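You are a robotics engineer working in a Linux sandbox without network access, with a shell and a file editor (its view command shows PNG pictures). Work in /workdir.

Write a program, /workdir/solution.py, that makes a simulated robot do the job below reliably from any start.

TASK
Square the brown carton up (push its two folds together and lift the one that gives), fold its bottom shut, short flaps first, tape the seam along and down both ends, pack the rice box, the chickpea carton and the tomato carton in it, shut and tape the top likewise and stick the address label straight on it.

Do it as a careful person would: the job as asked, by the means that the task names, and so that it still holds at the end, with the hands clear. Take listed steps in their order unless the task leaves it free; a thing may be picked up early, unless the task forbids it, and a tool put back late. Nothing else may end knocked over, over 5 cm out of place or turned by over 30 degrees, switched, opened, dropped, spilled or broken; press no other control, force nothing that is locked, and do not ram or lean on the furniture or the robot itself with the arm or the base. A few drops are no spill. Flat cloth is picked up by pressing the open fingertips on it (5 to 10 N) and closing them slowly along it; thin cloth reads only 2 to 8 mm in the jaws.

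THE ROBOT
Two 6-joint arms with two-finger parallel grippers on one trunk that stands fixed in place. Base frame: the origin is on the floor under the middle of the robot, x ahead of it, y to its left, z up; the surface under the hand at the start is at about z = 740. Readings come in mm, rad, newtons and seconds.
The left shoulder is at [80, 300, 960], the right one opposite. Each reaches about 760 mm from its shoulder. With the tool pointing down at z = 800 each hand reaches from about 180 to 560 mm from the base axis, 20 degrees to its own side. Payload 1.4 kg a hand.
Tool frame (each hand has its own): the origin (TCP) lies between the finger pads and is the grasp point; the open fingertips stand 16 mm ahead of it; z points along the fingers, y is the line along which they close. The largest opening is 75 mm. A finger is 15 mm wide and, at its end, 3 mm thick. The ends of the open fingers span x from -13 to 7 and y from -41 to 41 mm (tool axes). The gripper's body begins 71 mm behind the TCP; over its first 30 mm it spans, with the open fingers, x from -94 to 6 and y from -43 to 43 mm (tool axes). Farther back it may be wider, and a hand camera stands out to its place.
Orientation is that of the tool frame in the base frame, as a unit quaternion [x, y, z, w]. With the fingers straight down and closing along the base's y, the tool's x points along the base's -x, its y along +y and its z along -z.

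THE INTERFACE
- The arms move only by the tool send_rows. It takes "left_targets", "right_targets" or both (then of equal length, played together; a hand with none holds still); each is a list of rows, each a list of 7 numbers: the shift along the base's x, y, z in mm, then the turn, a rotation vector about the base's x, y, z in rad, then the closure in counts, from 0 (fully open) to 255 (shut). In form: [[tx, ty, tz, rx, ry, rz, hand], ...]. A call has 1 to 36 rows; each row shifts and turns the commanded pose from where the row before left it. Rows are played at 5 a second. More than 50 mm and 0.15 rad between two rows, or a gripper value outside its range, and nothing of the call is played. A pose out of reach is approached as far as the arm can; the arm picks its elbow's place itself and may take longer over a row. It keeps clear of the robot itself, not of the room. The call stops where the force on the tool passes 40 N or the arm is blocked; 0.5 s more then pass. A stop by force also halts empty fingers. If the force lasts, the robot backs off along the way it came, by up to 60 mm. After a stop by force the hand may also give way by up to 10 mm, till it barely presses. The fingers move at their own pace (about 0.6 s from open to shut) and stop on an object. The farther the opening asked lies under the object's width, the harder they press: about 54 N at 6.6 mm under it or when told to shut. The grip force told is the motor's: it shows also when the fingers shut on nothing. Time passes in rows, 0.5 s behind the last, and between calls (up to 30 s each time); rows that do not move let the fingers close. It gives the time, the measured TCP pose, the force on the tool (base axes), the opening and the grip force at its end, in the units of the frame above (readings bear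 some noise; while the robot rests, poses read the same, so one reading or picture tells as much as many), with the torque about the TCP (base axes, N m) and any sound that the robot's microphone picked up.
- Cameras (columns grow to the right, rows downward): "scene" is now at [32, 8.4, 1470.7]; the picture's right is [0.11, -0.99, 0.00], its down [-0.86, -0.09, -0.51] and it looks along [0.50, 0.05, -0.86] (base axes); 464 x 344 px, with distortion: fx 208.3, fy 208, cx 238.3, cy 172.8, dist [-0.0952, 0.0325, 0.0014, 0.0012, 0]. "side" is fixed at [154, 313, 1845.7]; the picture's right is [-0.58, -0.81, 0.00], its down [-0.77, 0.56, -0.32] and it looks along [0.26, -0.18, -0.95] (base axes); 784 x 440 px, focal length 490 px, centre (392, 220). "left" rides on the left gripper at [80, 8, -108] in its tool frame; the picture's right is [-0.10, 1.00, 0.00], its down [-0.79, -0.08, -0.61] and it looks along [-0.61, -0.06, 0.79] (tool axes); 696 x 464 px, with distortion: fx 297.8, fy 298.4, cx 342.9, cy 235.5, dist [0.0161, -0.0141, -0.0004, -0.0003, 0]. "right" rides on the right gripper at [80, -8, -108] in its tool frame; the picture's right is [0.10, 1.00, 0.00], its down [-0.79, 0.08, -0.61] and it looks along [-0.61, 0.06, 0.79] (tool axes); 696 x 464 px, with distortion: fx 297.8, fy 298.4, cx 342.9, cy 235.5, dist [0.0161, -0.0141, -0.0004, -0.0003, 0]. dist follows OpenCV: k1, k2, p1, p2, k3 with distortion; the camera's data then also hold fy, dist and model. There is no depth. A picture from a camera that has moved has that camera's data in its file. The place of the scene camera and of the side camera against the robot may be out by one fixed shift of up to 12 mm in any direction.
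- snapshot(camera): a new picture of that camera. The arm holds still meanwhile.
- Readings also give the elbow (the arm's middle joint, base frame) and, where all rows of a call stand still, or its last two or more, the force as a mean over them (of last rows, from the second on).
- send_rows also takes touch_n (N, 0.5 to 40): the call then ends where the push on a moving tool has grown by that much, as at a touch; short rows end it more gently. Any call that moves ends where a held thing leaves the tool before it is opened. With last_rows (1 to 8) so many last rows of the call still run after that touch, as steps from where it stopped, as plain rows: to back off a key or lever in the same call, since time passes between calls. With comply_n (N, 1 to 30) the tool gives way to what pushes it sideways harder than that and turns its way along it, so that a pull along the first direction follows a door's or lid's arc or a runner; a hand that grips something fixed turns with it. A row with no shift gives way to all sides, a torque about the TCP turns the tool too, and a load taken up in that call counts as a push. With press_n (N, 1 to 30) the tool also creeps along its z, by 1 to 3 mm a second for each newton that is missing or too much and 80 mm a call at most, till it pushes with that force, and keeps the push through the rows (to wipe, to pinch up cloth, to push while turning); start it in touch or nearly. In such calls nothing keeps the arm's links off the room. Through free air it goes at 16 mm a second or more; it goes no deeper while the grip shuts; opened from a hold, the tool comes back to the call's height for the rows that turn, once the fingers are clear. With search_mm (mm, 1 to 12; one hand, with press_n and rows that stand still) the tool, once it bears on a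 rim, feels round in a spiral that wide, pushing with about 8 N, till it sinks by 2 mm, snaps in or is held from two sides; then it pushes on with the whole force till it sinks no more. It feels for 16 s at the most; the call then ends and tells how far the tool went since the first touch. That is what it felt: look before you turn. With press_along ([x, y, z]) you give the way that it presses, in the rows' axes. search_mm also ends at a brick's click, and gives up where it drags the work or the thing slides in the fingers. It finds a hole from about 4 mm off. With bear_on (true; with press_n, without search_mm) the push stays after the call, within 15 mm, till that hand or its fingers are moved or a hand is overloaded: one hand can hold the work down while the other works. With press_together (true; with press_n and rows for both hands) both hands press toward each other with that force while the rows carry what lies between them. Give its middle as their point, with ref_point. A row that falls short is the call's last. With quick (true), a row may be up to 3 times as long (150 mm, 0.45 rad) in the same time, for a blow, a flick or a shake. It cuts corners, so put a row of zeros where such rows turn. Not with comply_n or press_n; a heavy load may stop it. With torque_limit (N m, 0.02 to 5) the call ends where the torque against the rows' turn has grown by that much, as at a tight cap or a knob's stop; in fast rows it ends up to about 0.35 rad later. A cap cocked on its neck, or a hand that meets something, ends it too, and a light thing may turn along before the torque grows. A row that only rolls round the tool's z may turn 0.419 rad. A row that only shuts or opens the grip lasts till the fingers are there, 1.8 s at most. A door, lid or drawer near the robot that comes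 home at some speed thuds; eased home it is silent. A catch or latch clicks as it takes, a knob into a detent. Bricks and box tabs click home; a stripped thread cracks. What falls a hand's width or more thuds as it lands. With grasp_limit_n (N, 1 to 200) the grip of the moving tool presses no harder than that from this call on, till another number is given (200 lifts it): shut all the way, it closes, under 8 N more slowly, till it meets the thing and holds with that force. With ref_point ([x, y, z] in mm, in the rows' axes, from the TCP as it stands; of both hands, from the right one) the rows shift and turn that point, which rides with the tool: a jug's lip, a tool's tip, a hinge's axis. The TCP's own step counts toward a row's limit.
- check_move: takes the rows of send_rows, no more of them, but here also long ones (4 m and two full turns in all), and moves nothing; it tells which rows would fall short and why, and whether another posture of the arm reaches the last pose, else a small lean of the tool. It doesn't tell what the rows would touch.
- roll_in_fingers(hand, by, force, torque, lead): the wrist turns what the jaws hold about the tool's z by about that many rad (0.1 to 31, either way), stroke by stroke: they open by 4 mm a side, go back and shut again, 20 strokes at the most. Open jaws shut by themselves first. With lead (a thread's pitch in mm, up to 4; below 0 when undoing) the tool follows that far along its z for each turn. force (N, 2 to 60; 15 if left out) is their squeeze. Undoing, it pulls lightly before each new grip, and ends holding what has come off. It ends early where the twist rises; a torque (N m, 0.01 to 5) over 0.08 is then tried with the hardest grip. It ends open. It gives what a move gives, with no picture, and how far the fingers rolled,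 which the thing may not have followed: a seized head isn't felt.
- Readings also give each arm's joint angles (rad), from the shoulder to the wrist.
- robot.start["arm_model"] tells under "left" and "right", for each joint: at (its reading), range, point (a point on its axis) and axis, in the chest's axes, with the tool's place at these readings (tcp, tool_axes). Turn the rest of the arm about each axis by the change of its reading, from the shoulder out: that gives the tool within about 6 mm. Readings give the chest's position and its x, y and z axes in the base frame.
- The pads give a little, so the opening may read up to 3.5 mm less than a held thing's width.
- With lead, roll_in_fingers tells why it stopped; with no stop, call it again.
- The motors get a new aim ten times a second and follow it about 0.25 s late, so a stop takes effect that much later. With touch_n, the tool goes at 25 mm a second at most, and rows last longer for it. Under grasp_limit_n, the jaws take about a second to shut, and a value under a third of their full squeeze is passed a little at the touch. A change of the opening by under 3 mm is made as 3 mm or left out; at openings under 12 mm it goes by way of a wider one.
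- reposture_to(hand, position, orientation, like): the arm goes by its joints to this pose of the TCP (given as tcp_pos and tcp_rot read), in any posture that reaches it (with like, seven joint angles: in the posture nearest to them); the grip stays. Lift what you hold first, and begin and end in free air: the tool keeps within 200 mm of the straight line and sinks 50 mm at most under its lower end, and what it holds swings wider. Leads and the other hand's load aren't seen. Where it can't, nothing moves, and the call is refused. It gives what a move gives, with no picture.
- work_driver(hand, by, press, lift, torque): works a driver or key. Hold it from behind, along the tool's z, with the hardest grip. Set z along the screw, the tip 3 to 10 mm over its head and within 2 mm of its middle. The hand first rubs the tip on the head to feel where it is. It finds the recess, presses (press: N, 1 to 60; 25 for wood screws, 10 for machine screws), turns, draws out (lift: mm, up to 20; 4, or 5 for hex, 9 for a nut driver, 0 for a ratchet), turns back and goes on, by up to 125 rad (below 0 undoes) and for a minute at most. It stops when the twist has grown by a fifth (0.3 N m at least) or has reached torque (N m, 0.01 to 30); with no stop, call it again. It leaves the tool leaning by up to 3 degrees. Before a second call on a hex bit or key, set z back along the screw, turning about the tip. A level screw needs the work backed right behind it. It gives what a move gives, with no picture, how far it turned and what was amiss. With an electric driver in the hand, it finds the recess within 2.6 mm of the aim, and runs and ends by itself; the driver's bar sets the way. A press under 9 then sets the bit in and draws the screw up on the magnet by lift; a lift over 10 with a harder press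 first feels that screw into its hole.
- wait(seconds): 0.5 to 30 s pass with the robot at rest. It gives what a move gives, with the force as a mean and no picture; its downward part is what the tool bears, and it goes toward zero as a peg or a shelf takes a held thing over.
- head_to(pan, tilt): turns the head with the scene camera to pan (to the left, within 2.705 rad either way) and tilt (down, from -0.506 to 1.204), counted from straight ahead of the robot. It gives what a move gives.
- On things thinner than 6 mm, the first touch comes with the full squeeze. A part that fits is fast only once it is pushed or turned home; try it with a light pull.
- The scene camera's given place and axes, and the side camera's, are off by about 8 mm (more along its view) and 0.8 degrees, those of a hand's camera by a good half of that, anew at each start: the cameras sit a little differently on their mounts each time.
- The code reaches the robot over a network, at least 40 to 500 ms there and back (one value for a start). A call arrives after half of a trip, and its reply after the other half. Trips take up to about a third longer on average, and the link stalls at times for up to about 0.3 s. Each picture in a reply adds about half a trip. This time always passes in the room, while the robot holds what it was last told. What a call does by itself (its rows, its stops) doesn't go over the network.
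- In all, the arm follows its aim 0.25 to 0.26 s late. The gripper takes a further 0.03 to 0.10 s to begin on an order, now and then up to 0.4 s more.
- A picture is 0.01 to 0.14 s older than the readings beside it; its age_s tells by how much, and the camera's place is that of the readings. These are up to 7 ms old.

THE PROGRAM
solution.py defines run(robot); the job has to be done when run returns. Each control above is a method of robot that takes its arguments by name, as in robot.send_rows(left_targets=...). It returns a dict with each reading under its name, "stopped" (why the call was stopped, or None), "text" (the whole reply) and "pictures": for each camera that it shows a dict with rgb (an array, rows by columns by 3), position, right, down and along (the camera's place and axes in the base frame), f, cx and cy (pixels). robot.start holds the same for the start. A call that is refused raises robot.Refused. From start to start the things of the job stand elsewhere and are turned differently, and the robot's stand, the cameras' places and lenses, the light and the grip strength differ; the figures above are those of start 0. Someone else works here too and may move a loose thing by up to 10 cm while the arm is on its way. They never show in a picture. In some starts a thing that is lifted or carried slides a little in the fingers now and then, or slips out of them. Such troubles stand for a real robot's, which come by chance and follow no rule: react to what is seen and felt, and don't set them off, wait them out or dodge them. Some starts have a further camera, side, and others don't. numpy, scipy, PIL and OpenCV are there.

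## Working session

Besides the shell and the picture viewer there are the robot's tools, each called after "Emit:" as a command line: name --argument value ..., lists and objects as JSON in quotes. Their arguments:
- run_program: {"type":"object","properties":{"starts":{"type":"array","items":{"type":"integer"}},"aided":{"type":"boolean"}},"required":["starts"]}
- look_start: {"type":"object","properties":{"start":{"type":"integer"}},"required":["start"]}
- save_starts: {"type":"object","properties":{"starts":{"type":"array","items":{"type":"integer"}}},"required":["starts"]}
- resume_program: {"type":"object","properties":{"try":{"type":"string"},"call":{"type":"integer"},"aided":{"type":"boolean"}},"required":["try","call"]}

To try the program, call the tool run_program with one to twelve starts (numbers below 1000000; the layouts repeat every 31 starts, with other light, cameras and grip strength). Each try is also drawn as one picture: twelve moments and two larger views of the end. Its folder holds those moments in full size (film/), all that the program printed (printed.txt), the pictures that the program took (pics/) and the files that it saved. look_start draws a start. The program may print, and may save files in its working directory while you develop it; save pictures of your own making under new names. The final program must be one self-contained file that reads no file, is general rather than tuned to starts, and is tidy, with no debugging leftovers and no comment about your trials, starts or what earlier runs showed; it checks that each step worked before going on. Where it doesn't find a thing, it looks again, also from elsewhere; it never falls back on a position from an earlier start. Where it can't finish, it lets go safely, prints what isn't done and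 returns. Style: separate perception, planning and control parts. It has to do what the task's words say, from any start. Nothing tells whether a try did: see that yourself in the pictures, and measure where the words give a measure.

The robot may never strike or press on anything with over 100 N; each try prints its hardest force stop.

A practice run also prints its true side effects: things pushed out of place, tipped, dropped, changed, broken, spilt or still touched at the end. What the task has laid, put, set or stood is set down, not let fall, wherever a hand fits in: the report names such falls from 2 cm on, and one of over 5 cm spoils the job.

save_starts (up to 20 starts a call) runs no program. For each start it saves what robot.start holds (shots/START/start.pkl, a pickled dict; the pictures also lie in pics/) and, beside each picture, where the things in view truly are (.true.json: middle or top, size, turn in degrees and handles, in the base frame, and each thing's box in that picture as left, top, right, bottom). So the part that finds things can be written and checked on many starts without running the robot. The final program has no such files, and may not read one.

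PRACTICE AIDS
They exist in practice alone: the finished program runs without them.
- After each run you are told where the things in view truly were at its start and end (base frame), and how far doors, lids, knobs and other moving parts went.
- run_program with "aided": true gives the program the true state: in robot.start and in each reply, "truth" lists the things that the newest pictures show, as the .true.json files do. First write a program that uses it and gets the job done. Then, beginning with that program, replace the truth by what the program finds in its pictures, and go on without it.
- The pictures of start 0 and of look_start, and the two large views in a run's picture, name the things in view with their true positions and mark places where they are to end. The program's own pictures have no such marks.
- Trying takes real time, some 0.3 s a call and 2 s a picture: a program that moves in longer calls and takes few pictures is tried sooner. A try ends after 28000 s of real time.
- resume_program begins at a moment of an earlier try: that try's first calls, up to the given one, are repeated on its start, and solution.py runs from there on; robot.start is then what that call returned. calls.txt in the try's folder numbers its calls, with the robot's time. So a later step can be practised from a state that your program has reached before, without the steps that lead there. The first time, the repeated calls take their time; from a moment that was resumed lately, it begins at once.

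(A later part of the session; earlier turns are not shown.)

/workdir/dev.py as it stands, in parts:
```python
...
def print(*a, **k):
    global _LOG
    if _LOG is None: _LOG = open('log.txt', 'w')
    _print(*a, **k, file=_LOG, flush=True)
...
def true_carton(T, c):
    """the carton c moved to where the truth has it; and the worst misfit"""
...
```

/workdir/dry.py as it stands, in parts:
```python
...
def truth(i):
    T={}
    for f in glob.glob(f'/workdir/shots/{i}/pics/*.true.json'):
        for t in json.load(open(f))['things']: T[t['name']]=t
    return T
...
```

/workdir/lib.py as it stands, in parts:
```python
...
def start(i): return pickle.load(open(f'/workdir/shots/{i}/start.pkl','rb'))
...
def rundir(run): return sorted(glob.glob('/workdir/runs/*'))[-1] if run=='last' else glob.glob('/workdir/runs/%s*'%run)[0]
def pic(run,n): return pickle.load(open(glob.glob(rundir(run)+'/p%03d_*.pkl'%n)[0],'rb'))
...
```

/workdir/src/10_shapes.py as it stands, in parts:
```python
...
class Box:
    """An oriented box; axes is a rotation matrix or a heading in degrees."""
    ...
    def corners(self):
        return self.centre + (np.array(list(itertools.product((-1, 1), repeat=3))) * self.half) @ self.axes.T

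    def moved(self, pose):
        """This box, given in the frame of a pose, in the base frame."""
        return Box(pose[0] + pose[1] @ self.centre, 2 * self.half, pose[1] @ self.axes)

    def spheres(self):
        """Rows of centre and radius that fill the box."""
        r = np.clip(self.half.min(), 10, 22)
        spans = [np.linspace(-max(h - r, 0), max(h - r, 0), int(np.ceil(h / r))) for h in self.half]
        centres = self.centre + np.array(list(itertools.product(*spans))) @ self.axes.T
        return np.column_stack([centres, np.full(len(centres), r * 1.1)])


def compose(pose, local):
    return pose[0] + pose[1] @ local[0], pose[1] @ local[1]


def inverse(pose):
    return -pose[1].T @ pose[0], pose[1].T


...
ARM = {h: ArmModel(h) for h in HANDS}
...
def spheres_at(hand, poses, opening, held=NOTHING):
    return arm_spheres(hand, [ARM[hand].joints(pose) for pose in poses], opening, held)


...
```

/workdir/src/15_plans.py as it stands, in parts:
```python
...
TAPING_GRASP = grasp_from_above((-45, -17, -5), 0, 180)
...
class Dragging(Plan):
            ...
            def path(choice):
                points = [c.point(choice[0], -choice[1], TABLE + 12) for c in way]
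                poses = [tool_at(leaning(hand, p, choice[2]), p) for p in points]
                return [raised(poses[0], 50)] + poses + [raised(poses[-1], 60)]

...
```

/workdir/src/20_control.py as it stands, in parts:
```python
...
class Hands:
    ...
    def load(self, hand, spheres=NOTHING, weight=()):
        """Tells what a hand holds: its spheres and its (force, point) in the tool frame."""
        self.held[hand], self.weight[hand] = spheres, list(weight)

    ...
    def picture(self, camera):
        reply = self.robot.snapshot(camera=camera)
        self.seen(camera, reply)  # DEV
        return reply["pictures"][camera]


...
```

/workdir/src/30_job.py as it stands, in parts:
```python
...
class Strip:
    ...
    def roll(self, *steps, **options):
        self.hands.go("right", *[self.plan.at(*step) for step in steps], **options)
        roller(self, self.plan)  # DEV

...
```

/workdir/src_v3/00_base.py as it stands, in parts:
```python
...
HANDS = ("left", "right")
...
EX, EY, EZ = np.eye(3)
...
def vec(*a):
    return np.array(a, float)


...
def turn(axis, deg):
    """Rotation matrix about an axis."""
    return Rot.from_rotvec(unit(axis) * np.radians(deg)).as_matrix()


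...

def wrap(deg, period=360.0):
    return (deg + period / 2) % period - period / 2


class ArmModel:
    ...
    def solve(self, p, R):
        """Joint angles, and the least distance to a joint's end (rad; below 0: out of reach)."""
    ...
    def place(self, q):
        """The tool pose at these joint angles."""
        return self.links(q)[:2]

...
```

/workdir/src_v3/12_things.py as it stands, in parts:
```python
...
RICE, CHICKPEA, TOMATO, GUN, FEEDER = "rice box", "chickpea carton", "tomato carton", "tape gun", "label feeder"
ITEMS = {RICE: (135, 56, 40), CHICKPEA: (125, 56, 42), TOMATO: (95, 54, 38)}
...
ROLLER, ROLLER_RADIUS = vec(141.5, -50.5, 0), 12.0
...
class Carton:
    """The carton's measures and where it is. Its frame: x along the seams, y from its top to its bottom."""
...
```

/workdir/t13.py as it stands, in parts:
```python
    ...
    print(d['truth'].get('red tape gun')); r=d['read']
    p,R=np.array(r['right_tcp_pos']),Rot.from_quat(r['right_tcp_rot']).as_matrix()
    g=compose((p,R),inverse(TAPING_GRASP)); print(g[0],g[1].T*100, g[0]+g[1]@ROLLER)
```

View /workdir/v/a.png

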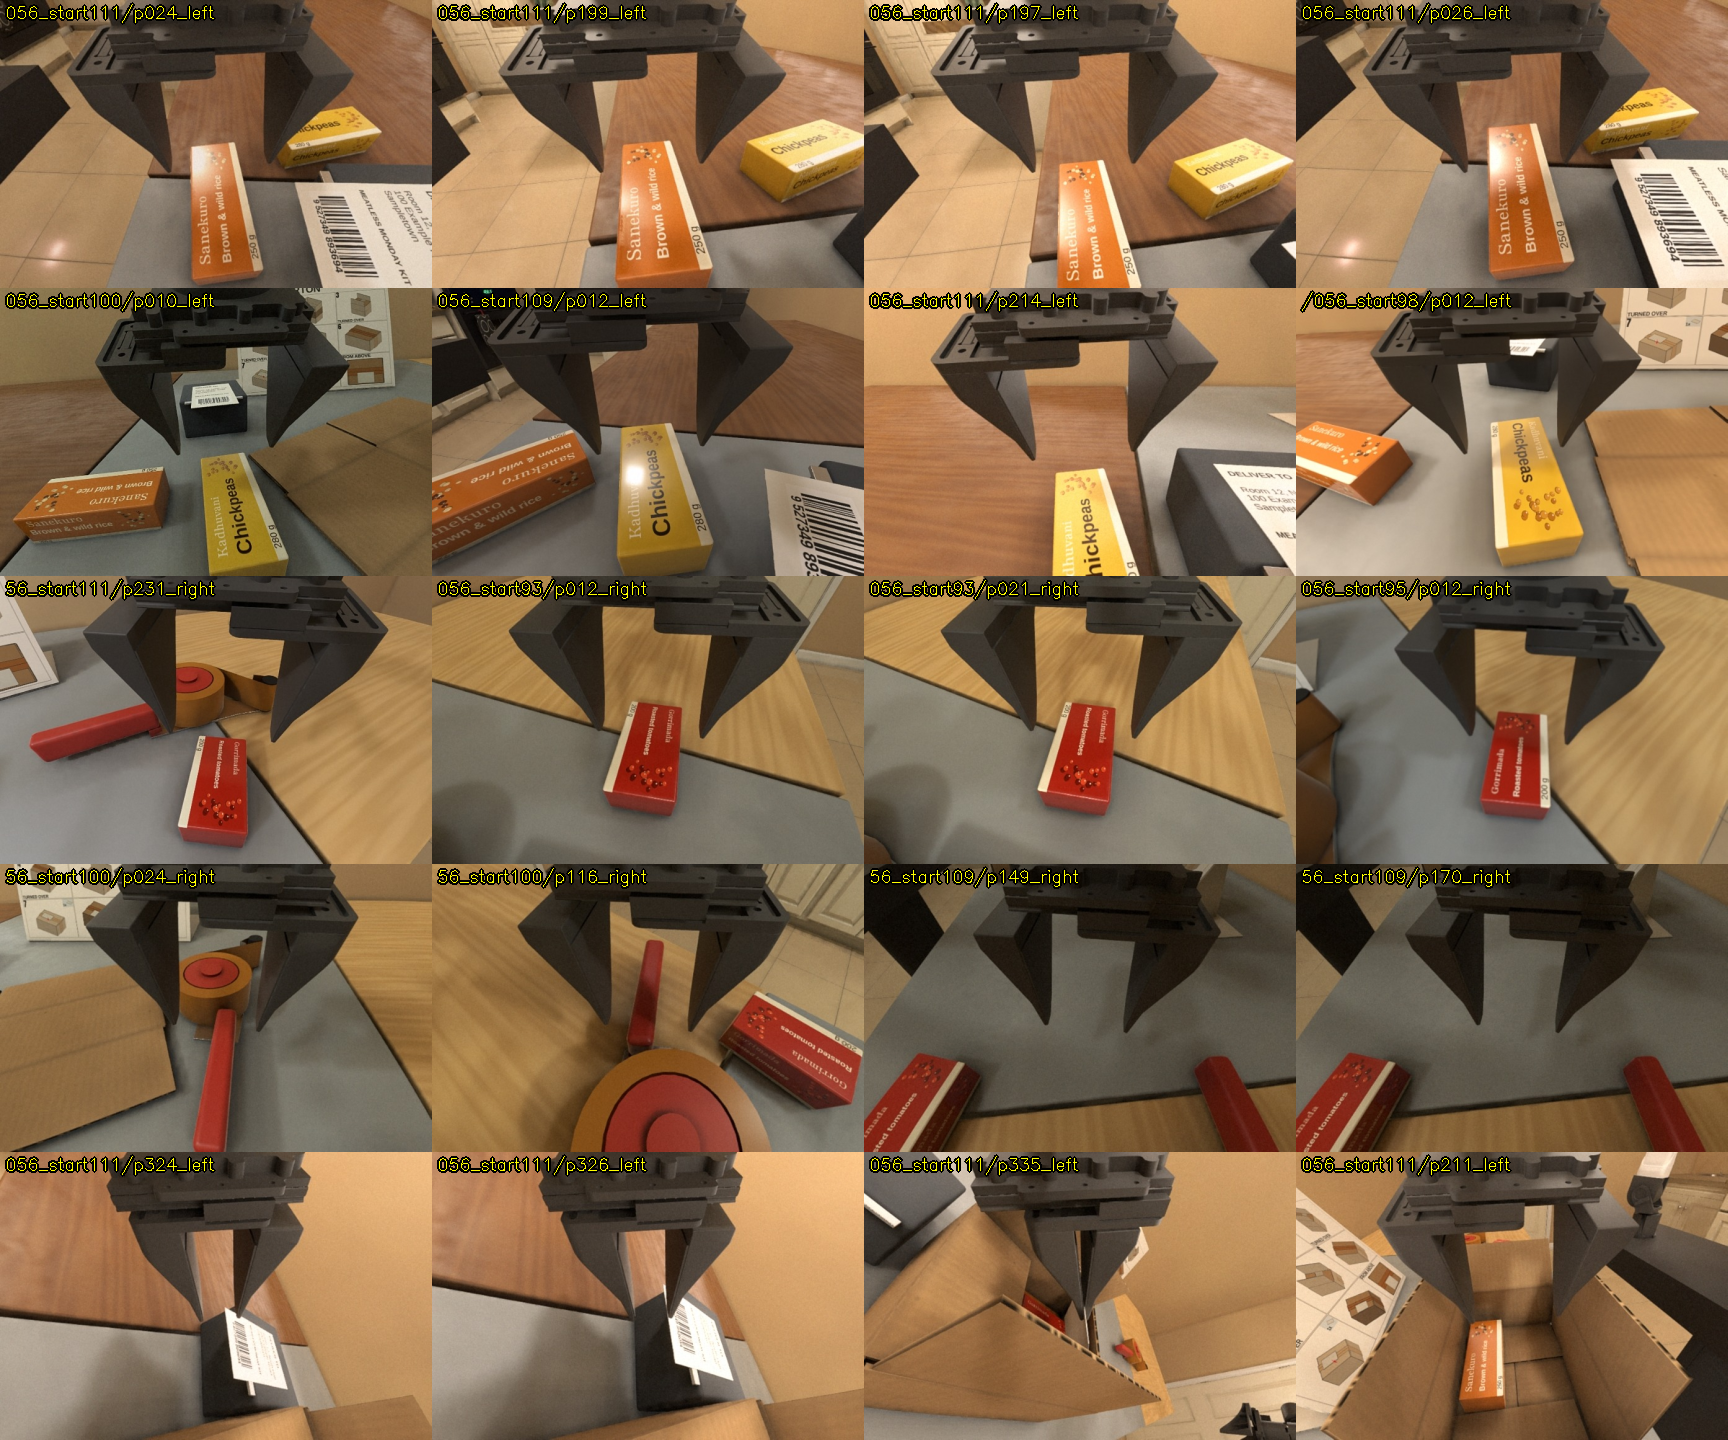

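```bash
cd /workdir; cat > src/05_camera.py <<'E'


# ---------------------------------------------------------------- perception: pictures and outlines

class View:
    """One picture, freed of its distortion, with its camera's place. error: how the camera truly sits on its mount."""

    def __init__(self, pic, zoom, error=np.zeros(6)):
        lens = np.array([[pic["f"], 0, pic["cx"]], [0, pic.get("fy", pic["f"]), pic["cy"]], [0, 0, 1.0]])
        self.size = tuple(int(n * zoom * 1.1) for n in pic["rgb"].shape[1::-1])
        self.focal, self.middle = pic["f"] * zoom, np.array(self.size) / 2
        ideal = np.array([[self.focal, 0, self.middle[0]], [0, self.focal, self.middle[1]], [0, 0, 1.0]])
        maps = cv2.initUndistortRectifyMap(lens, np.array(pic.get("dist", np.zeros(5)), float), None, ideal, self.size, cv2.CV_32FC1)
        self.rgb = cv2.remap(pic["rgb"].astype(np.float32), *maps, cv2.INTER_LINEAR, borderMode=cv2.BORDER_REPLICATE)
        self.inside = cv2.remap(np.ones(pic["rgb"].shape[:2], np.float32), *maps, cv2.INTER_LINEAR) > 0.99
        self.told = np.array(pic["position"], float), Rot.from_matrix(
            np.column_stack([pic["right"], pic["down"], pic["along"]])).as_matrix()
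        self.origin, self.axes = compose(self.told, pose_of(error))

    def project(self, points):
        """Pixels of base-frame points (any leading shape)."""
        c = (np.asarray(points, float) - self.origin) @ self.axes
        return c[..., :2] / np.maximum(c[..., 2:], 10.0) * self.focal + self.middle

    def on_level(self, pixels, height):
        """Where the pixels' rays come to that height."""
        d = (np.asarray(pixels, float) - self.middle) / self.focal @ self.axes.T[:2] + self.axes[:, 2]
        return self.origin + d * (height - self.origin[2]) / d[..., 2:]

    def sample(self, image, points):
        return lookup(image, self.project(points))

    def mask(self, solids):
        """1 where these solids show; each is given by the points of its convex hull."""
        mask = np.zeros(self.size[::-1], np.uint8)
        for solid in solids:
            cv2.fillConvexPoly(mask, cv2.convexHull(np.round(self.project(solid) * 8).astype(np.int32)), 1, shift=3)
        return mask

    def covered(self, spheres, margin):
        """Where these spheres may show."""
        mask, depths = np.zeros(self.size[::-1], np.uint8), (spheres[:, :3] - self.origin) @ self.axes[:, 2]
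        for pixel, radius, depth in zip(self.project(spheres[:, :3]), spheres[:, 3] + margin, depths):
            if depth > 30:
                slant = np.hypot(1, np.linalg.norm(pixel - self.middle) / self.focal)
                cv2.circle(mask, tuple(int(x) for x in pixel), int(radius / depth * self.focal * min(slant, 1.5)), 1, -1)
        return mask > 0


def lookup(image, pixels):
    pixels = np.asarray(pixels, np.float32)
    return cv2.remap(image, pixels[..., 0], pixels[..., 1], cv2.INTER_LINEAR)


def grid(origin, row_step, column_step, rows, columns):
    r, c = np.mgrid[:rows, :columns]
    return np.asarray(origin, float) + r[..., None] * row_step + c[..., None] * column_step


def outline(view, solids):
    """Points along the outline of some solids, as weights of their corners, and the outward normals in the picture."""
    pixels, ends = view.project(np.vstack(solids)), np.cumsum([0] + [len(solid) for solid in solids])
    weights, normals = [], []
    for first, last in zip(ends, ends[1:]):
        hull = first + cv2.convexHull(pixels[first:last].astype(np.float32), returnPoints=False)[:, 0]
        for i, j in zip(hull, np.roll(hull, -1)):
            d = pixels[j] - pixels[i]
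            count = int(np.clip(np.linalg.norm(d) / 3, 1, 60))
            share = (np.arange(count) + 0.5) / count
            weights.append(np.zeros((count, len(pixels))))
            weights[-1][:, i], weights[-1][:, j] = 1 - share, share
            normals += [vec(d[1], -d[0]) / (np.linalg.norm(d) + 1e-9)] * count
    weights, normals = np.vstack(weights), np.array(normals)
    beside = view.project(weights @ np.vstack(solids)) + 1.8 * normals
    free = lookup(view.mask(solids).astype(np.float32), beside[None])[0] < 0.5
    return weights[free], normals[free]


def snap(view, evidence, shape, guess, leeway, reach):
    """Fits the outline of shape(parameters), a list of solids, to the steps of the evidence within reach pixels.
    leeway: how far each parameter may be off. Gives the parameters and the share of the outline that was found."""
    guess, leeway = np.array(guess, float), np.array(leeway, float)
    x, found = guess.copy(), 0.0
    for span in (reach, (reach + 3) / 2, 3, 2.5):
        weights, normals = outline(view, shape(x))
        points = lambda p: view.project(weights @ np.vstack(shape(p)))
        at, offsets = points(x), np.arange(-span - 3, span + 3.1, 0.5)
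        sums = np.cumsum(lookup(evidence, at[:, None] + normals[:, None] * offsets[:, None]), 1)
        steps = (2 * sums[:, 6:-6] - sums[:, :-12] - sums[:, 12:]) / 12
        offsets = offsets[6:-6] + 0.25
        peak = np.argmax(steps * (1 - 0.3 * (offsets / span) ** 2), 1)
        near = np.maximum(steps - 0.6 * steps[np.arange(len(at)), peak, None], 0) * (np.abs(offsets - offsets[peak, None]) < 2.1)
        wanted = near @ offsets / (near.sum(1) + 1e-9)
        strength = np.clip(steps[np.arange(len(at)), peak] * 2.5 - 0.75, 0, 1)
        slopes = np.column_stack([np.sum((points(x + step) - at) * normals, 1) * 100 for step in np.diag(leeway / 100)])
        move, trust = np.zeros(len(x)), strength
        for scale in np.geomspace(span, max(span / 4, 0.7), 6):
            move = np.linalg.solve(slopes.T * trust @ slopes + 4 * np.eye(len(x)), slopes.T * trust @ wanted - 4 * (x - guess) / leeway)
            trust = strength / (1 + ((wanted - slopes @ move) / scale) ** 2) ** 2
        x, found = x + move * leeway, np.mean(strength * (np.abs(wanted - slopes @ move) < 1.5))
    return x, found


def support(view, evidence, solids):
    """The evidence summed over where the solids show."""
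    return cv2.mean(evidence, view.mask(solids))[0] * np.count_nonzero(view.mask(solids))


def slide(view, evidence, shape, guess, reach):
    """Shifts the first two parameters, a place on the table, to where the shape covers most evidence within reach pixels."""
    solids = shape(guess)
    mask = view.mask(solids)
    u, v, width, height = cv2.boundingRect(mask)
    if not width:
        return -np.inf, guess
    around = cv2.copyMakeBorder(evidence, *[reach] * 4, cv2.BORDER_CONSTANT)[v:v + height + 2 * reach, u:u + width + 2 * reach]
    _, score, _, at = cv2.minMaxLoc(cv2.matchTemplate(around, mask[v:v + height, u:u + width].astype(np.float32), cv2.TM_CCORR))
    middle = np.vstack(solids).mean(0)
    shift = view.on_level(view.project(middle) + at - reach, middle[2]) - middle
    return score, np.concatenate([guess[:2] + shift[:2], guess[2:]])
E
python3 - <<'E'
p='/workdir/src/00_base.py'; s=open(p).read()
s=s.replace('''def wrap(deg''','''def pose_of(x):
    """A pose from a shift in mm and a rotation vector in degrees."""
    return np.asarray(x[:3], float), Rot.from_rotvec(np.radians(x[3:6])).as_matrix()


def wrap(deg''')
open(p,'w').write(s)
E
cat > plib.py <<'E'
from lib import *
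exec(open('/workdir/dev.py').read().split("LOCAL = ")[1].split("EDGES =")[0].join(["LOCAL = ",""]))
def arms(read):
    out=[]
    for h in HANDS:
        q=np.array(read[h+'_joint angles'])
        pose=np.array(read[h+'_tcp_pos']),Rot.from_quat(read[h+'_tcp_rot']).as_matrix()
        s=spheres_at(h,[pose],read[h+'_opening'])[0]
        out+=[s,[np.append(ARM[h].base+EZ*z,55) for z in (-40,20,70)]]
    return np.vstack(out)
def all_starts():
    return sorted(int(os.path.basename(d)) for d in glob.glob('/workdir/shots/*'))
def show(ims,cols,out='/workdir/v/a.png',scale=1):
    h=max(i.shape[0] for i in ims); w=max(i.shape[1] for i in ims); rows=(len(ims)+cols-1)//cols
    M=np.zeros((rows*h,cols*w,3),np.uint8)
    for k,i in enumerate(ims):
        if i.ndim==2: i=np.dstack([np.clip(128+127*i,0,255)]*3)
        M[k//cols*h:k//cols*h+i.shape[0],k%cols*w:k%cols*w+i.shape[1]]=np.clip(i,0,255)[:,:,::-1]
    cv2.imwrite(out,cv2.resize(M,None,fx=scale,fy=scale,interpolation=cv2.INTER_AREA))
def draw(view,solids,im=None,col=(0,255,0)):
    im=view.rgb.copy() if im is None else im
    w,n=outline(view,solids)
    for p in view.project(w@np.vstack(solids)):
        u,v=np.round(p).astype(int)
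        if 0<=u<im.shape[1] and 0<=v<im.shape[0]: im[v,u]=col
    return im
E
cat > t33.py <<'E'
from plib import *
def calib(pic,read,G):
    v=View(pic,1.5); L=np.log(v.rgb.mean(2)+4)
    plat=lambda G:np.array([[x,y,G[3]] for x in G[:2] for y in (-G[2],G[2])],float)
    hidden=v.covered(arms(read),8)|~v.inside
    dark=np.median(L[(v.mask([plat(G)])>0)&~hidden])
    ev=(np.clip((dark+0.32-L)/0.32,-1,1)*~hidden).astype(np.float32)
    def shape(x):
        p,R=compose(compose(v.told,inverse(pose_of(x))),inverse(v.told)); return [plat(G)@R.T+p]
    x,f=snap(v,ev,shape,np.zeros(6),(9,9,12,0.8,0.8,0.8),12)
    return x,f,v,ev,shape
G=(160,-100,415,892)
if __name__=='__main__':
  X=[];ims=[]
  for f in pickle.load(open('v/idx.pkl','rb'))['scene','survey'][2::3]:
    P=pickle.load(open(f,'rb')); x,fo,v,ev,sh=calib(P['pic'],P['read'],G); X.append(x); print(f[-24:],x,round(fo,2),round(P['pic']['f']))
    if len(ims)<4: ims+=[draw(v,sh(x))[200:],ev[200:]]
  print(np.mean(X,0),np.std(X,0)); show(ims,2)
E
python3 t33.py
```

```text
_start100/p008_scene.pkl [ 0.6 -4.1 -5.5  0.1 -0.  -0.4] 0.19 225
_start102/p007_scene.pkl [ 5.5  2.8 -8.1 -0.4  0.7  0.1] 0.12 196
_start106/p008_scene.pkl [-0.2 -3.2 -7.1  0.1 -0.1 -0.2] 0.22 210
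_start109/p008_scene.pkl [ 4.2 -5.  -9.3  0.1  0.5 -0.1] 0.15 203
_start111/p008_scene.pkl [-3.3 -4.7 -5.8  0.2 -0.4  0.1] 0.16 203
6_start93/p008_scene.pkl [ 5.8 -8.2 -4.1  0.5  0.7 -0.1] 0.13 211
6_start95/p008_scene.pkl [-2.2  1.8 -3.6 -0.2 -0.2  0.2] 0.08 231
6_start98/p008_scene.pkl [-0.7 -1.9  1.8  0.2 -0.   0.3] 0.11 265
[ 1.2 -2.8 -5.2  0.1  0.1 -0. ] [3.3 3.4 3.2 0.3 0.4 0.2]
```

View /workdir/v/a.png

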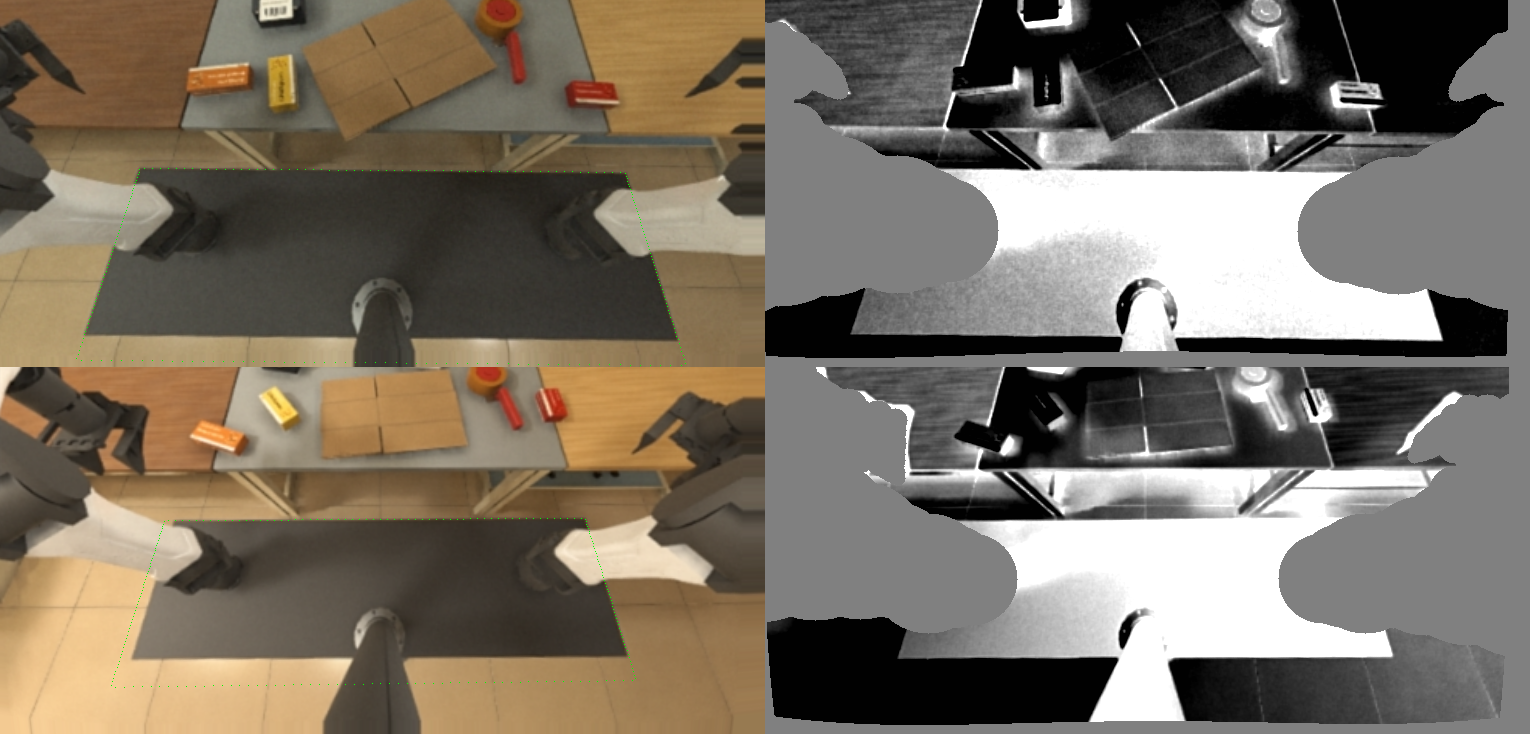

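```bash
cd /workdir; cat > t33.py <<'E'
from plib import *
def calib(pic,read,G,free=False):
    v=View(pic,1.5); L=np.log(cv2.GaussianBlur(v.rgb,(0,0),0.8)+6); warm=L[...,0]-L[...,2]+0.3*L[...,1]
    plat=lambda G:np.array([[x,y,G[3]] for x in G[:2] for y in (-G[2],G[2])],float)
    hidden=v.covered(arms(read),0)|~v.inside
    dark=np.median(warm[(v.mask([plat(G)])>0)&~hidden])
    ev=(np.clip((dark+0.32-warm)/0.32,-1,1)*~hidden).astype(np.float32)
    def shape(x):
        if free: return [np.array([[a,b,G[3]] for a in x[:2] for b in x[2:]])]
        p,R=compose(compose(v.told,inverse(pose_of(x))),inverse(v.told)); return [plat(G)@R.T+p]
    x,f=snap(v,ev,shape,*(((G[0],G[1],-G[2],G[2]),(30,30,30,30)) if free else (np.zeros(6),(9,9,12,0.8,0.8,0.8))),16)
    return x,f,v,ev,shape
G=(160,-60,410,892)
def data():
  for f in pickle.load(open('v/idx.pkl','rb'))['scene','survey'][2::3]:
    P=pickle.load(open(f,'rb')); yield f[-24:-15],P['pic'],P['read'],P['truth']
  for i in all_starts():
    S=start(i); yield i,S['pictures']['scene'],S,truth(i)
if __name__=='__main__':
  X=[];ims=[]
  for name,pc,read,T in data():
    x,fo,v,ev,sh=calib(pc,read,G,True); X.append(x)
    if len(X)<16: print(name,x,round(fo,2),round(pc['f']),np.array(pc['position']))
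    if len(X) in (1,2,9,10): ims+=[draw(v,sh(x))[200:],ev[200:]]
  print(np.median(X,0),np.std(X,0)); show(ims,2,scale=0.8)
E
python3 t33.py
```

```text
_start100 [ 155.5  -73.8 -405.6  412.9] 0.09 225 [  27.4    0.1 1466.2]
_start102 [ 167.8  -52.3 -394.1  410. ] 0.08 196 [  27.4   -0.1 1466.1]
_start106 [ 155.7  -70.7 -408.1  409.3] 0.13 210 [  27.5    0.  1466.3]
_start109 [ 154.3  -70.5 -394.8  417.6] 0.1 203 [  27.2    0.1 1466. ]
_start111 [ 152.9  -73.8 -417.3  401. ] 0.07 203 [  27.5   -0.  1466.2]
6_start93 [ 146.2  -78.5 -393.7  421.6] 0.07 211 [  27.3   -0.1 1466.1]
6_start95 [ 163.5  -57.9 -391.6  406.1] 0.11 231 [  27.4   -0.1 1466.3]
6_start98 [ 154.7  -41.7 -417.5  410. ] 0.06 265 [  27.4    0.  1466.2]
0 [ 155.3  -61.3 -403.3  391.7] 0.05 208 [  32.     8.4 1470.7]
1 [ 149.6  -62.8 -404.7  404.2] 0.04 231 [  30.8    6.4 1469.3]
2 [ 157.1  -50.7 -410.   414.1] 0.04 259 [  31.5    6.1 1470. ]
3 [ 154.3  -58.4 -410.   410. ] 0.03 198 [  38.3    8.  1476.9]
4 [ 161.4  -69.4 -410.   425.3] 0.04 264 [  29.1   10.1 1468.2]
5 [ 152.5  -60.  -419.4  410. ] 0.05 251 [  34.9   -5.8 1473.2]
6 [ 148.7  -60.  -410.   410. ] 0.05 236 [  39.2    3.6 1477.5]
[ 154.7  -60.  -410.   410. ] [8.2 7.8 8.7 7.9]
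```

View /workdir/v/a.png

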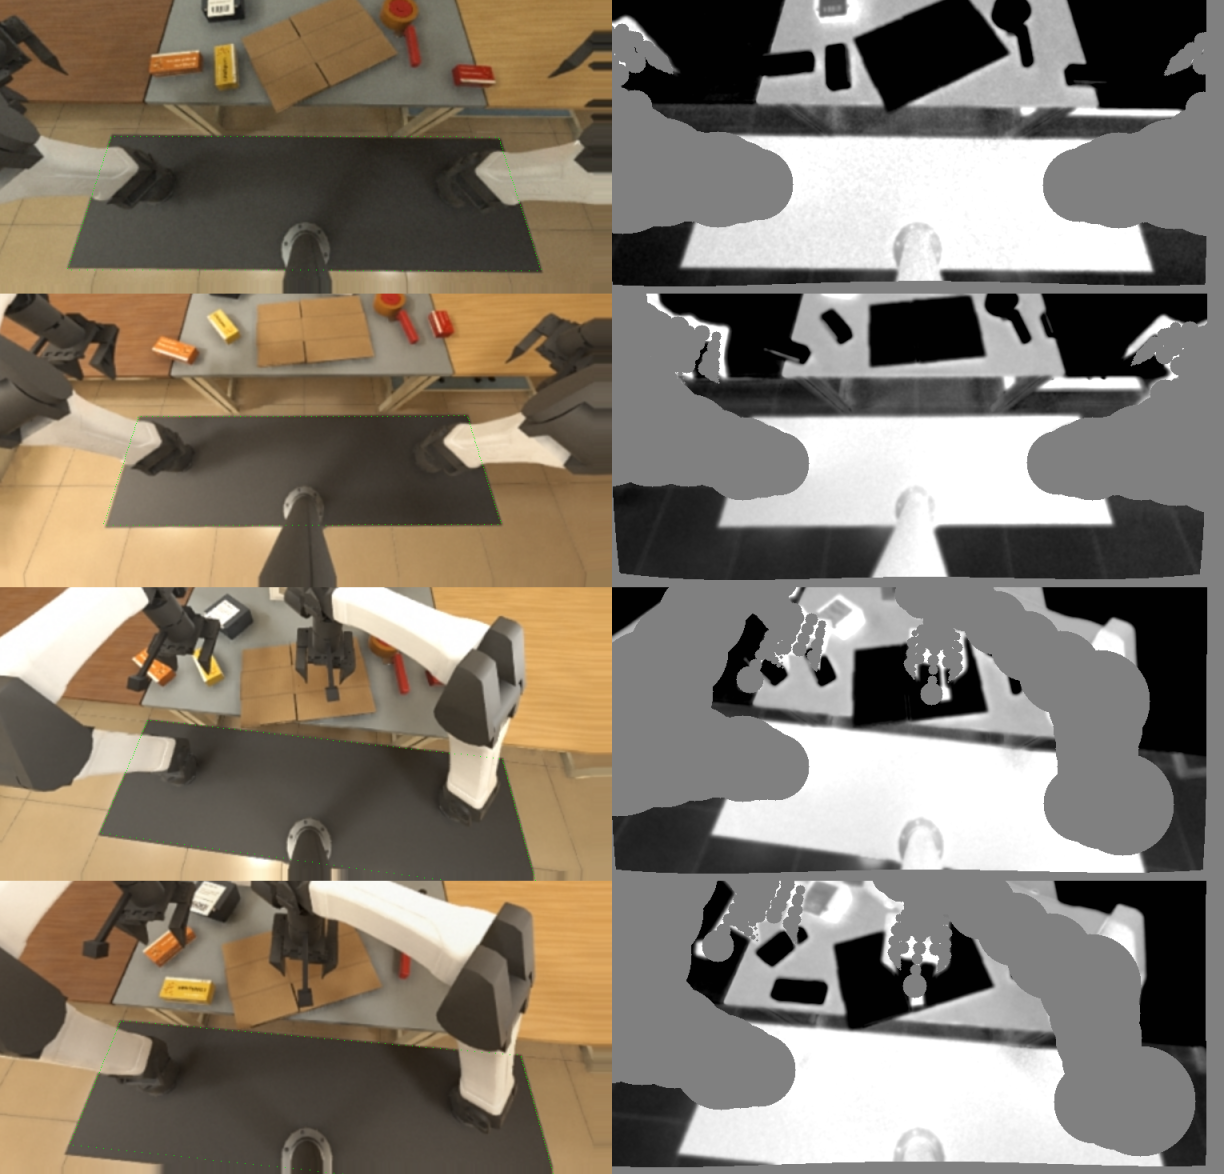

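```bash
cd /workdir; cat > t34.py <<'E'
from t33 import *
name,pc,read,T=next(data()); x,fo,v,ev,sh=calib(pc,read,G,True)
w,n=outline(v,sh(x)); at=v.project(w@np.vstack(sh(x))); print(len(w))
for k in range(0,len(w),30): print(at[k],n[k],lookup(ev,at[k][None,None]+n[k]*np.arange(-5,5.1,1)[:,None])[0])
E
python3 t34.py
```

```text
236
[671.2 538. ] [-0.  1.] [ 0.9  0.9  1.   0.9  0.8  0.6  0.3 -0.  -0.3 -0.5 -0.6]
[374.9 537.4] [-0.  1.] [0.9 0.9 0.9 0.9 0.9 0.9 0.9 0.8 0.8 0.8 0.9]
[ 84.5 535. ] [-1.  -0.3] [-0.6 -0.6 -0.5 -0.5 -0.5 -0.5 -0.6 -0.7 -0.7 -0.8 -0.8]
[115.4 440.6] [-1.  -0.3] [0. 0. 0. 0. 0. 0. 0. 0. 0. 0. 0.]
[158.8 369.8] [ 0. -1.] [ 0.   0.   0.   0.   0.1  0.4  0.2 -0.1 -0.3 -0.5 -0.6]
[400.7 370.2] [ 0. -1.] [ 1.   1.   0.8  0.6  0.3  0.1 -0.1 -0.3 -0.3 -0.4 -0.4]
[624.5 376.5] [ 1.  -0.3] [ 0.  0.  0.  0.  0.  0.  0. -0. -0. -0. -0.]
[649.9 456. ] [ 1.  -0.3] [ 0.  0.  0.  0.  0.  0.  0.  0. -0. -0. -0.]
```

```bash
cd /workdir; python3 - <<'E'
p='/workdir/src/05_camera.py'; s=open(p).read()
a=s.index('def snap('); b=s.index('def support(')
s=s[:a]+'''def snap(view, evidence, shape, guess, leeway, reach):
    """Fits the outline of shape(parameters), a list of solids, to where the evidence drops, within reach pixels.
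    leeway: how far each parameter may be off. Gives the parameters and the share of the visible outline that was found."""
    guess, leeway, known = np.array(guess, float), np.array(leeway, float), (evidence != 0).astype(np.float32)
    x, found = guess.copy(), 0.0
    for span in (reach, (reach + 3) / 2, 3, 3):
        weights, normals = outline(view, shape(x))
        points = lambda p: view.project(weights @ np.vstack(shape(p)))
        at, offsets = points(x), np.arange(-span - 3, span + 3.1, 0.5)
        lines = at[:, None] + normals[:, None] * offsets[:, None]
        sums, seen = np.cumsum(lookup(evidence, lines), 1), np.cumsum(lookup(known, lines), 1)
        seen, offsets = seen[:, 10:-2] - seen[:, 2:-10] > 7.5, offsets[6:-6] + 0.25
        steps = (2 * sums[:, 6:-6] - sums[:, :-12] - sums[:, 12:]) / 12 * seen
        peak = np.argmax(steps * (1 - 0.3 * (offsets / span) ** 2), 1)
        height = steps[np.arange(len(at)), peak]
        near = np.maximum(steps - 0.7 * height[:, None], 0) * (np.abs(offsets - offsets[peak, None]) < 2.1)
        wanted, strength = near @ offsets / (near.sum(1) + 1e-9), np.clip(height * 4 - 0.6, 0, 1)
        slopes = np.column_stack([np.sum((points(x + step) - at) * normals, 1) * 100 for step in np.diag(leeway / 100)])
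        trust = strength
        for scale in np.geomspace(span, max(span / 4, 1.2), 6):
            move = np.linalg.solve(slopes.T * trust @ slopes + 2 * np.eye(len(x)), slopes.T * trust @ wanted - 2 * (x - guess) / leeway)
            trust = strength / (1 + ((wanted - slopes @ move) / scale) ** 2) ** 2
        visible = max(np.sum(seen[:, len(offsets) // 2]), len(at) / 3)
        x, found = x + move * leeway, np.sum(strength * (np.abs(wanted - slopes @ move) < 1.5)) / visible
    return x, found


'''+s[b:]
open(p,'w').write(s)
E
cat > t33.py <<'E'
from plib import *
def calib(pic,read,G):
    v=View(pic,1); warm=v.rgb@vec(1.5,0,-1)
    plat=np.array([[x,y,G[3]] for x in G[:2] for y in (-G[2],G[2])],float)
    hidden=v.covered(arms(read),0)|~v.inside
    dark=np.median(warm[(v.mask([plat])>0)&~hidden])
    ev=((1.7-warm/dark)*~hidden).astype(np.float32)
    def shape(x):
        p,R=compose(compose(v.told,inverse(pose_of(x))),inverse(v.told)); return [plat@R.T+p]
    x,f=snap(v,ev,shape,np.zeros(6),(7,7,10,0.6,0.6,0.6),12)
    return x,f,v,ev,shape
def flat(pic,read,x,T,G):
    v=View(pic,1,x); c=true_carton(T,Carton((0,0),90,flat=True))[0]
    if c is None: return None
    sat=(v.rgb[...,0]-v.rgb[...,2])/(v.rgb[...,0]+v.rgb[...,2]+10); grey=np.median(sat[(v.mask([Box((500,0,740),(300,800,0)).corners()])>0)&(sat<np.percentile(sat,40))])
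    hidden=v.covered(arms(read),12)|~v.inside
    ev=(np.clip((sat-grey-0.13)/0.13,-1,1)*~hidden).astype(np.float32)
    sh=lambda p:[Box((-85,0,0),(410,271,6)).moved((vec(p[0],p[1],746),turn(EZ,p[2]))).corners()]
    g=vec(*c.centre[:2],c.psi); p,f=snap(v,ev,sh,g,(30,30,5),8); return p-g,f
G=(157,-67,408,892)
def data():
  for f in pickle.load(open('v/idx.pkl','rb'))['scene','survey'][2::3]:
    P=pickle.load(open(f,'rb')); yield f[-24:-15],P['pic'],P['read'],P['truth']
  for i in all_starts():
    S=start(i); yield i,S['pictures']['scene'],S,truth(i)
if __name__=='__main__':
 for G in (G,):
  X=[];ims=[];E=[];E0=[]
  for name,pc,read,T in data():
    x,fo,v,ev,sh=calib(pc,read,G); X.append(x); e=flat(pc,read,x,T,G)
    if e is None: continue
    E.append(e[0]); E0.append(flat(pc,read,0*x,T,G)[0])
    if len(X)<14: print(name,x,round(fo,2),round(pc['f']),e[0],round(e[1],2),E0[-1])
  print(np.mean(X,0),np.std(X,0),'err',np.median(E,0),np.std(E,0),'uncal',np.median(E0,0),np.std(E0,0))
E
python3 t33.py
```

```text
_start111 [-3.5 -4.8 10.2 -0.3 -0.3  0. ] 0.94 203 [-3.8  0.3  0.5] 0.89 [-4.  -9.3  0.3]
6_start93 [ 6.3 -9.3  9.4 -0.   0.5 -0.1] 0.94 211 [-1.9 -0.5  1.7] 0.78 [-11.3  13.1   1.3]
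6_start95 [ 1.7 -3.2 -4.8 -0.8  0.3  0. ] 0.89 231 [-2.2 -3.4  0.6] 0.73 [6.6 3.8 0.8]
6_start98 [-5.5 -2.4 -5.9  0.1 -0.5  0.3] 0.98 265 [-1.2 -1.   0.6] 0.98 [ -4.1 -13.6   0.9]
0 [-6.6 -6.1 -7.3 -0.2  0.   0.2] 0.86 208 [-1.4 -3.1  1.2] 0.67 [ -4.  -12.1   1.9]
1 [-6.1 -5.2  2.5  0.1  0.4  0. ] 1.01 231 [ 1.8 -2.2  0.4] 0.9 [-5.5 -2.9  0.5]
2 [ 1.6  1.   1.7 -0.   0.  -0.4] 0.82 259 [ 2.4 -4.3  0.4] 1.02 [ 4.7 -1.4 -0.1]
3 [ 6.3  7.  16.  -0.1  0.6 -1.1] 1.04 198 [-1.2  0.8 -0.3] 0.87 [ 6.9 25.  -0.8]
4 [-0.8  7.3 16.9 -0.3  0.4 -0.2] 0.94 264 [-1.5  0.9  0.2] 0.89 [ 9.9  8.6 -0. ]
[ 0.3 -2.1  2.3 -0.1  0.  -0.1] [4.2 4.8 7.3 0.4 0.3 0.4] err [-0.3 -1.9  0.4] [2.9 6.3 0.5] uncal [-4.  -3.2  0.3] [10.4 10.1  0.6]
```

```bash
cd /workdir; cat > t35.py <<'E'
from t33 import *
import collections
ST=collections.defaultdict(list)
def top(t,shrink,local=(0,0,0),size=None):
    s=np.array(size or t['size'],float); R=turn(EZ,t['yaw']); c=np.array(t['centre'])+R@local
    return Box(c+EZ*s[2]/2,(s[0]*shrink,s[1]*shrink,0),R).corners()
def regions(T):
    r={}
    for n in ITEMS:
        if n in T: r[n[:4]]=top(T[n],0.55)
    if 'red tape gun' in T:
        g=T['red tape gun']; r['handle']=top(g,1,(-89,-17,15),(90,8,0)); r['hub']=top(g,1,(36,7.5,27),(40,40,0)); r['roll']=top(g,1,(36,54,24),(24,4,0))
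    if 'address label' in T: r['label']=top(T['address label'],1,(0,35,0),(50,25,0)); r['feeder']=top(T['address label'],1,(0,75,-2),(90,10,0))
    if 'brown carton' in T and T['brown carton']['centre'][2]<745: r['carton']=top(T['brown carton'],0.8)
    return r
def stats(kind,v,T,read,ref,extra={}):
    hidden=v.covered(arms(read),10)|~v.inside
    for n,pts in {**regions(T),**extra}.items():
        if ((pts-v.origin)@v.axes[:,2]).min()<30: continue
        m=(v.mask([pts])>0)
        if m.sum()<4 or (m&hidden).sum()>0.5*m.sum(): continue
        c=np.median(v.rgb[m&~hidden],0); r,g,b=c/ref
        ST[kind,n].append(((r-b)/(r+b),(g-b)/(abs(r-b)+1e-3),r,*(c/c[1])))
wood={'redwood':Box((600,750,740),(200,200,0)).corners(),'lightwood':Box((600,-800,740),(200,200,0)).corners()}
for name,pc,read,T in data():
    x=calib(pc,read,G)[0]; v=View(pc,1,x)
    px=v.rgb[v.mask([Box((520,0,740),(300,900,0)).corners()])>0]; sat=(px[:,0]-px[:,2])/(px[:,0]+px[:,2]+10); px=px[(sat<np.percentile(sat,45))&(px[:,1]>60)&(px[:,1]<190)]
    ref=np.median(px,0); ST['scene','ref'].append((0,0,ref[1],*(ref/ref[1])))
    stats('scene',v,T,read,ref,{**wood,'plat':Box((80,0,892),(80,300,0)).corners(),'floor':Box((-250,400,0),(100,200,0)).corners()})
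idx=pickle.load(open('v/idx.pkl','rb'))
H=[(lambda P,f:(P['pic'],P['read'],P['truth'],f[:-4].split('_')[-1]))(pickle.load(open(f,'rb')),f) for n in list(ITEMS)+[GUN,FEEDER] for f in idx['hand',n]]
H+=[(start(i)['pictures'][h],start(i),truth(i),h) for i in all_starts() for h in HANDS]
for pc,read,T,h in H:
    v=View(pc,0.5); pose=np.array(read[h+'_tcp_pos']),Rot.from_quat(read[h+'_tcp_rot']).as_matrix()
    m=v.mask([Box((5,0,-80),(4,70,16)).moved(pose).corners()])>0; ref=np.median(v.rgb[m&v.inside],0); ST['hand','ref'].append((0,0,ref[1],*(ref/ref[1])))
    stats('hand',v,T,read,vec(1.05,1,0.95)*120,wood)
np.set_printoptions(precision=2)
for k,a in ST.items():
    a=np.array(a); q=np.percentile(a,(3,50,97),0); print('%-6s%-10s%3d'%(*k,len(a)),'sat',q[:,0],'hue',q[:,1],'val',q[:,2],*(('R/G',q[:,3],'B/G',q[:,5]) if k[1] in('ref','label','plat') else ()))
E
python3 t35.py
```

```text
scene ref        39 sat [0. 0. 0.] hue [0. 0. 0.] val [109.9  128.11 154.6 ] R/G [1.   1.05 1.13] B/G [0.84 0.88 0.95]
scene rice       30 sat [0.45 0.54 0.61] hue [0.43 0.46 0.52] val [1.43 1.61 1.79]
scene chic       34 sat [0.3  0.51 0.58] hue [0.71 0.76 0.91] val [1.49 1.66 1.81]
scene toma        8 sat [0.64 0.67 0.73] hue [0.14 0.15 0.17] val [1.11 1.22 1.3 ]
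scene label      28 sat [-0.1  -0.04  0.02] hue [-1.89 -0.62  0.34] val [1.51 1.76 1.97] R/G [0.96 1.03 1.08] B/G [0.87 0.94 0.98]
scene feeder     30 sat [-0.05 -0.02  0.01] hue [-1.63 -0.6  -0.01] val [0.56 0.72 1.13]
scene carton     36 sat [0.26 0.29 0.32] hue [0.5  0.53 0.56] val [0.99 1.17 1.36]
scene redwood    19 sat [0.28 0.32 0.37] hue [0.4  0.43 0.44] val [0.94 1.05 1.25]
scene lightwood  24 sat [0.11 0.33 0.35] hue [0.17 0.57 0.62] val [1.18 1.37 1.59]
scene plat       37 sat [-0.01  0.02  0.04] hue [-3.1   0.11  0.35] val [0.42 0.49 0.56] R/G [1.03 1.09 1.14] B/G [0.85 0.88 0.96]
scene floor      11 sat [0.14 0.15 0.17] hue [0.54 0.56 0.59] val [1.34 1.43 1.54]
scene handle     11 sat [0.43 0.5  0.59] hue [0.06 0.09 0.12] val [1.03 1.14 1.24]
scene hub         4 sat [0.55 0.62 0.65] hue [0.09 0.11 0.12] val [1.05 1.13 1.2 ]
scene roll        5 sat [0.57 0.61 0.63] hue [0.42 0.48 0.49] val [1.11 1.17 1.2 ]
hand  ref       124 sat [0. 0. 0.] hue [0. 0. 0.] val [20.63 42.09 60.86] R/G [1.04 1.14 1.25] B/G [0.66 0.82 0.92]
hand  rice       53 sat [0.16 0.57 0.67] hue [0.39 0.45 0.65] val [0.9  1.61 2.01]
hand  chic       62 sat [0.17 0.55 0.63] hue [0.52 0.74 1.09] val [1.   1.72 2.  ]
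hand  carton     44 sat [0.26 0.32 0.36] hue [0.53 0.56 0.63] val [0.94 1.25 1.5 ]
hand  redwood    23 sat [0.12 0.32 0.39] hue [0.43 0.46 2.17] val [0.94 1.14 1.6 ]
hand  label      25 sat [-0.04  0.01  0.24] hue [-0.51  0.59  8.4 ] val [0.56 1.82 2.02] R/G [1.   1.04 1.4 ] B/G [0.77 0.93 0.99]
hand  feeder     19 sat [-0.03  0.01  0.29] hue [-0.5   0.44  2.5 ] val [0.63 1.29 2.02]
hand  toma       43 sat [0.33 0.68 0.83] hue [0.02 0.13 0.58] val [0.84 1.23 1.46]
hand  handle     60 sat [0.08 0.6  0.72] hue [0.03 0.12 0.69] val [0.59 1.02 1.34]
hand  hub        32 sat [0.47 0.58 0.68] hue [0.08 0.13 0.43] val [0.7  1.09 1.35]
hand  lightwood  14 sat [0.3  0.3  0.39] hue [0.6  0.62 0.63] val [1.02 1.22 1.46]
hand  roll       17 sat [0.09 0.63 0.74] hue [0.2  0.51 0.82] val [0.53 0.98 1.33]
```

```bash
cd /workdir; cat > t36.py <<'E'
from plib import *
ims=[]
for run in ('039','040','043','045','053'):
    d=rundir(run)
    for f in sorted(glob.glob(d+'/p*_scene.pkl')):
        P=pickle.load(open(f,'rb')); r=P['read']
        if not 18<r['right_opening']<28: continue
        tool=np.array(r['right_tcp_pos']),Rot.from_quat(r['right_tcp_rot']).as_matrix()
        g=compose(tool,inverse(TAPING_GRASP)); p=g[0]+g[1]@ROLLER
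        if abs(tool[1][2,2])>0.3 or abs(p[1])>300: continue
        v=View(P['pic'],3); u=v.project(p).astype(int); im=v.rgb[u[1]-190:u[1]+90,u[0]-140:u[0]+140].copy()
        if im.shape[:2]!=(280,280): continue
        cv2.circle(im,tuple((v.project(p+g[1][:,2]*26)-u+(140,190)).astype(int).tolist()),2,(0,255,0),-1)
        ims.append(cv2.putText(im.clip(0,255).astype(np.uint8),run+' '+f[-13:-10]+' z%d'%p[2],(3,14),0,0.5,(0,0,255),1))
print(len(ims)); show(ims[:18],6)
E
python3 t36.py
```

```text
9
```

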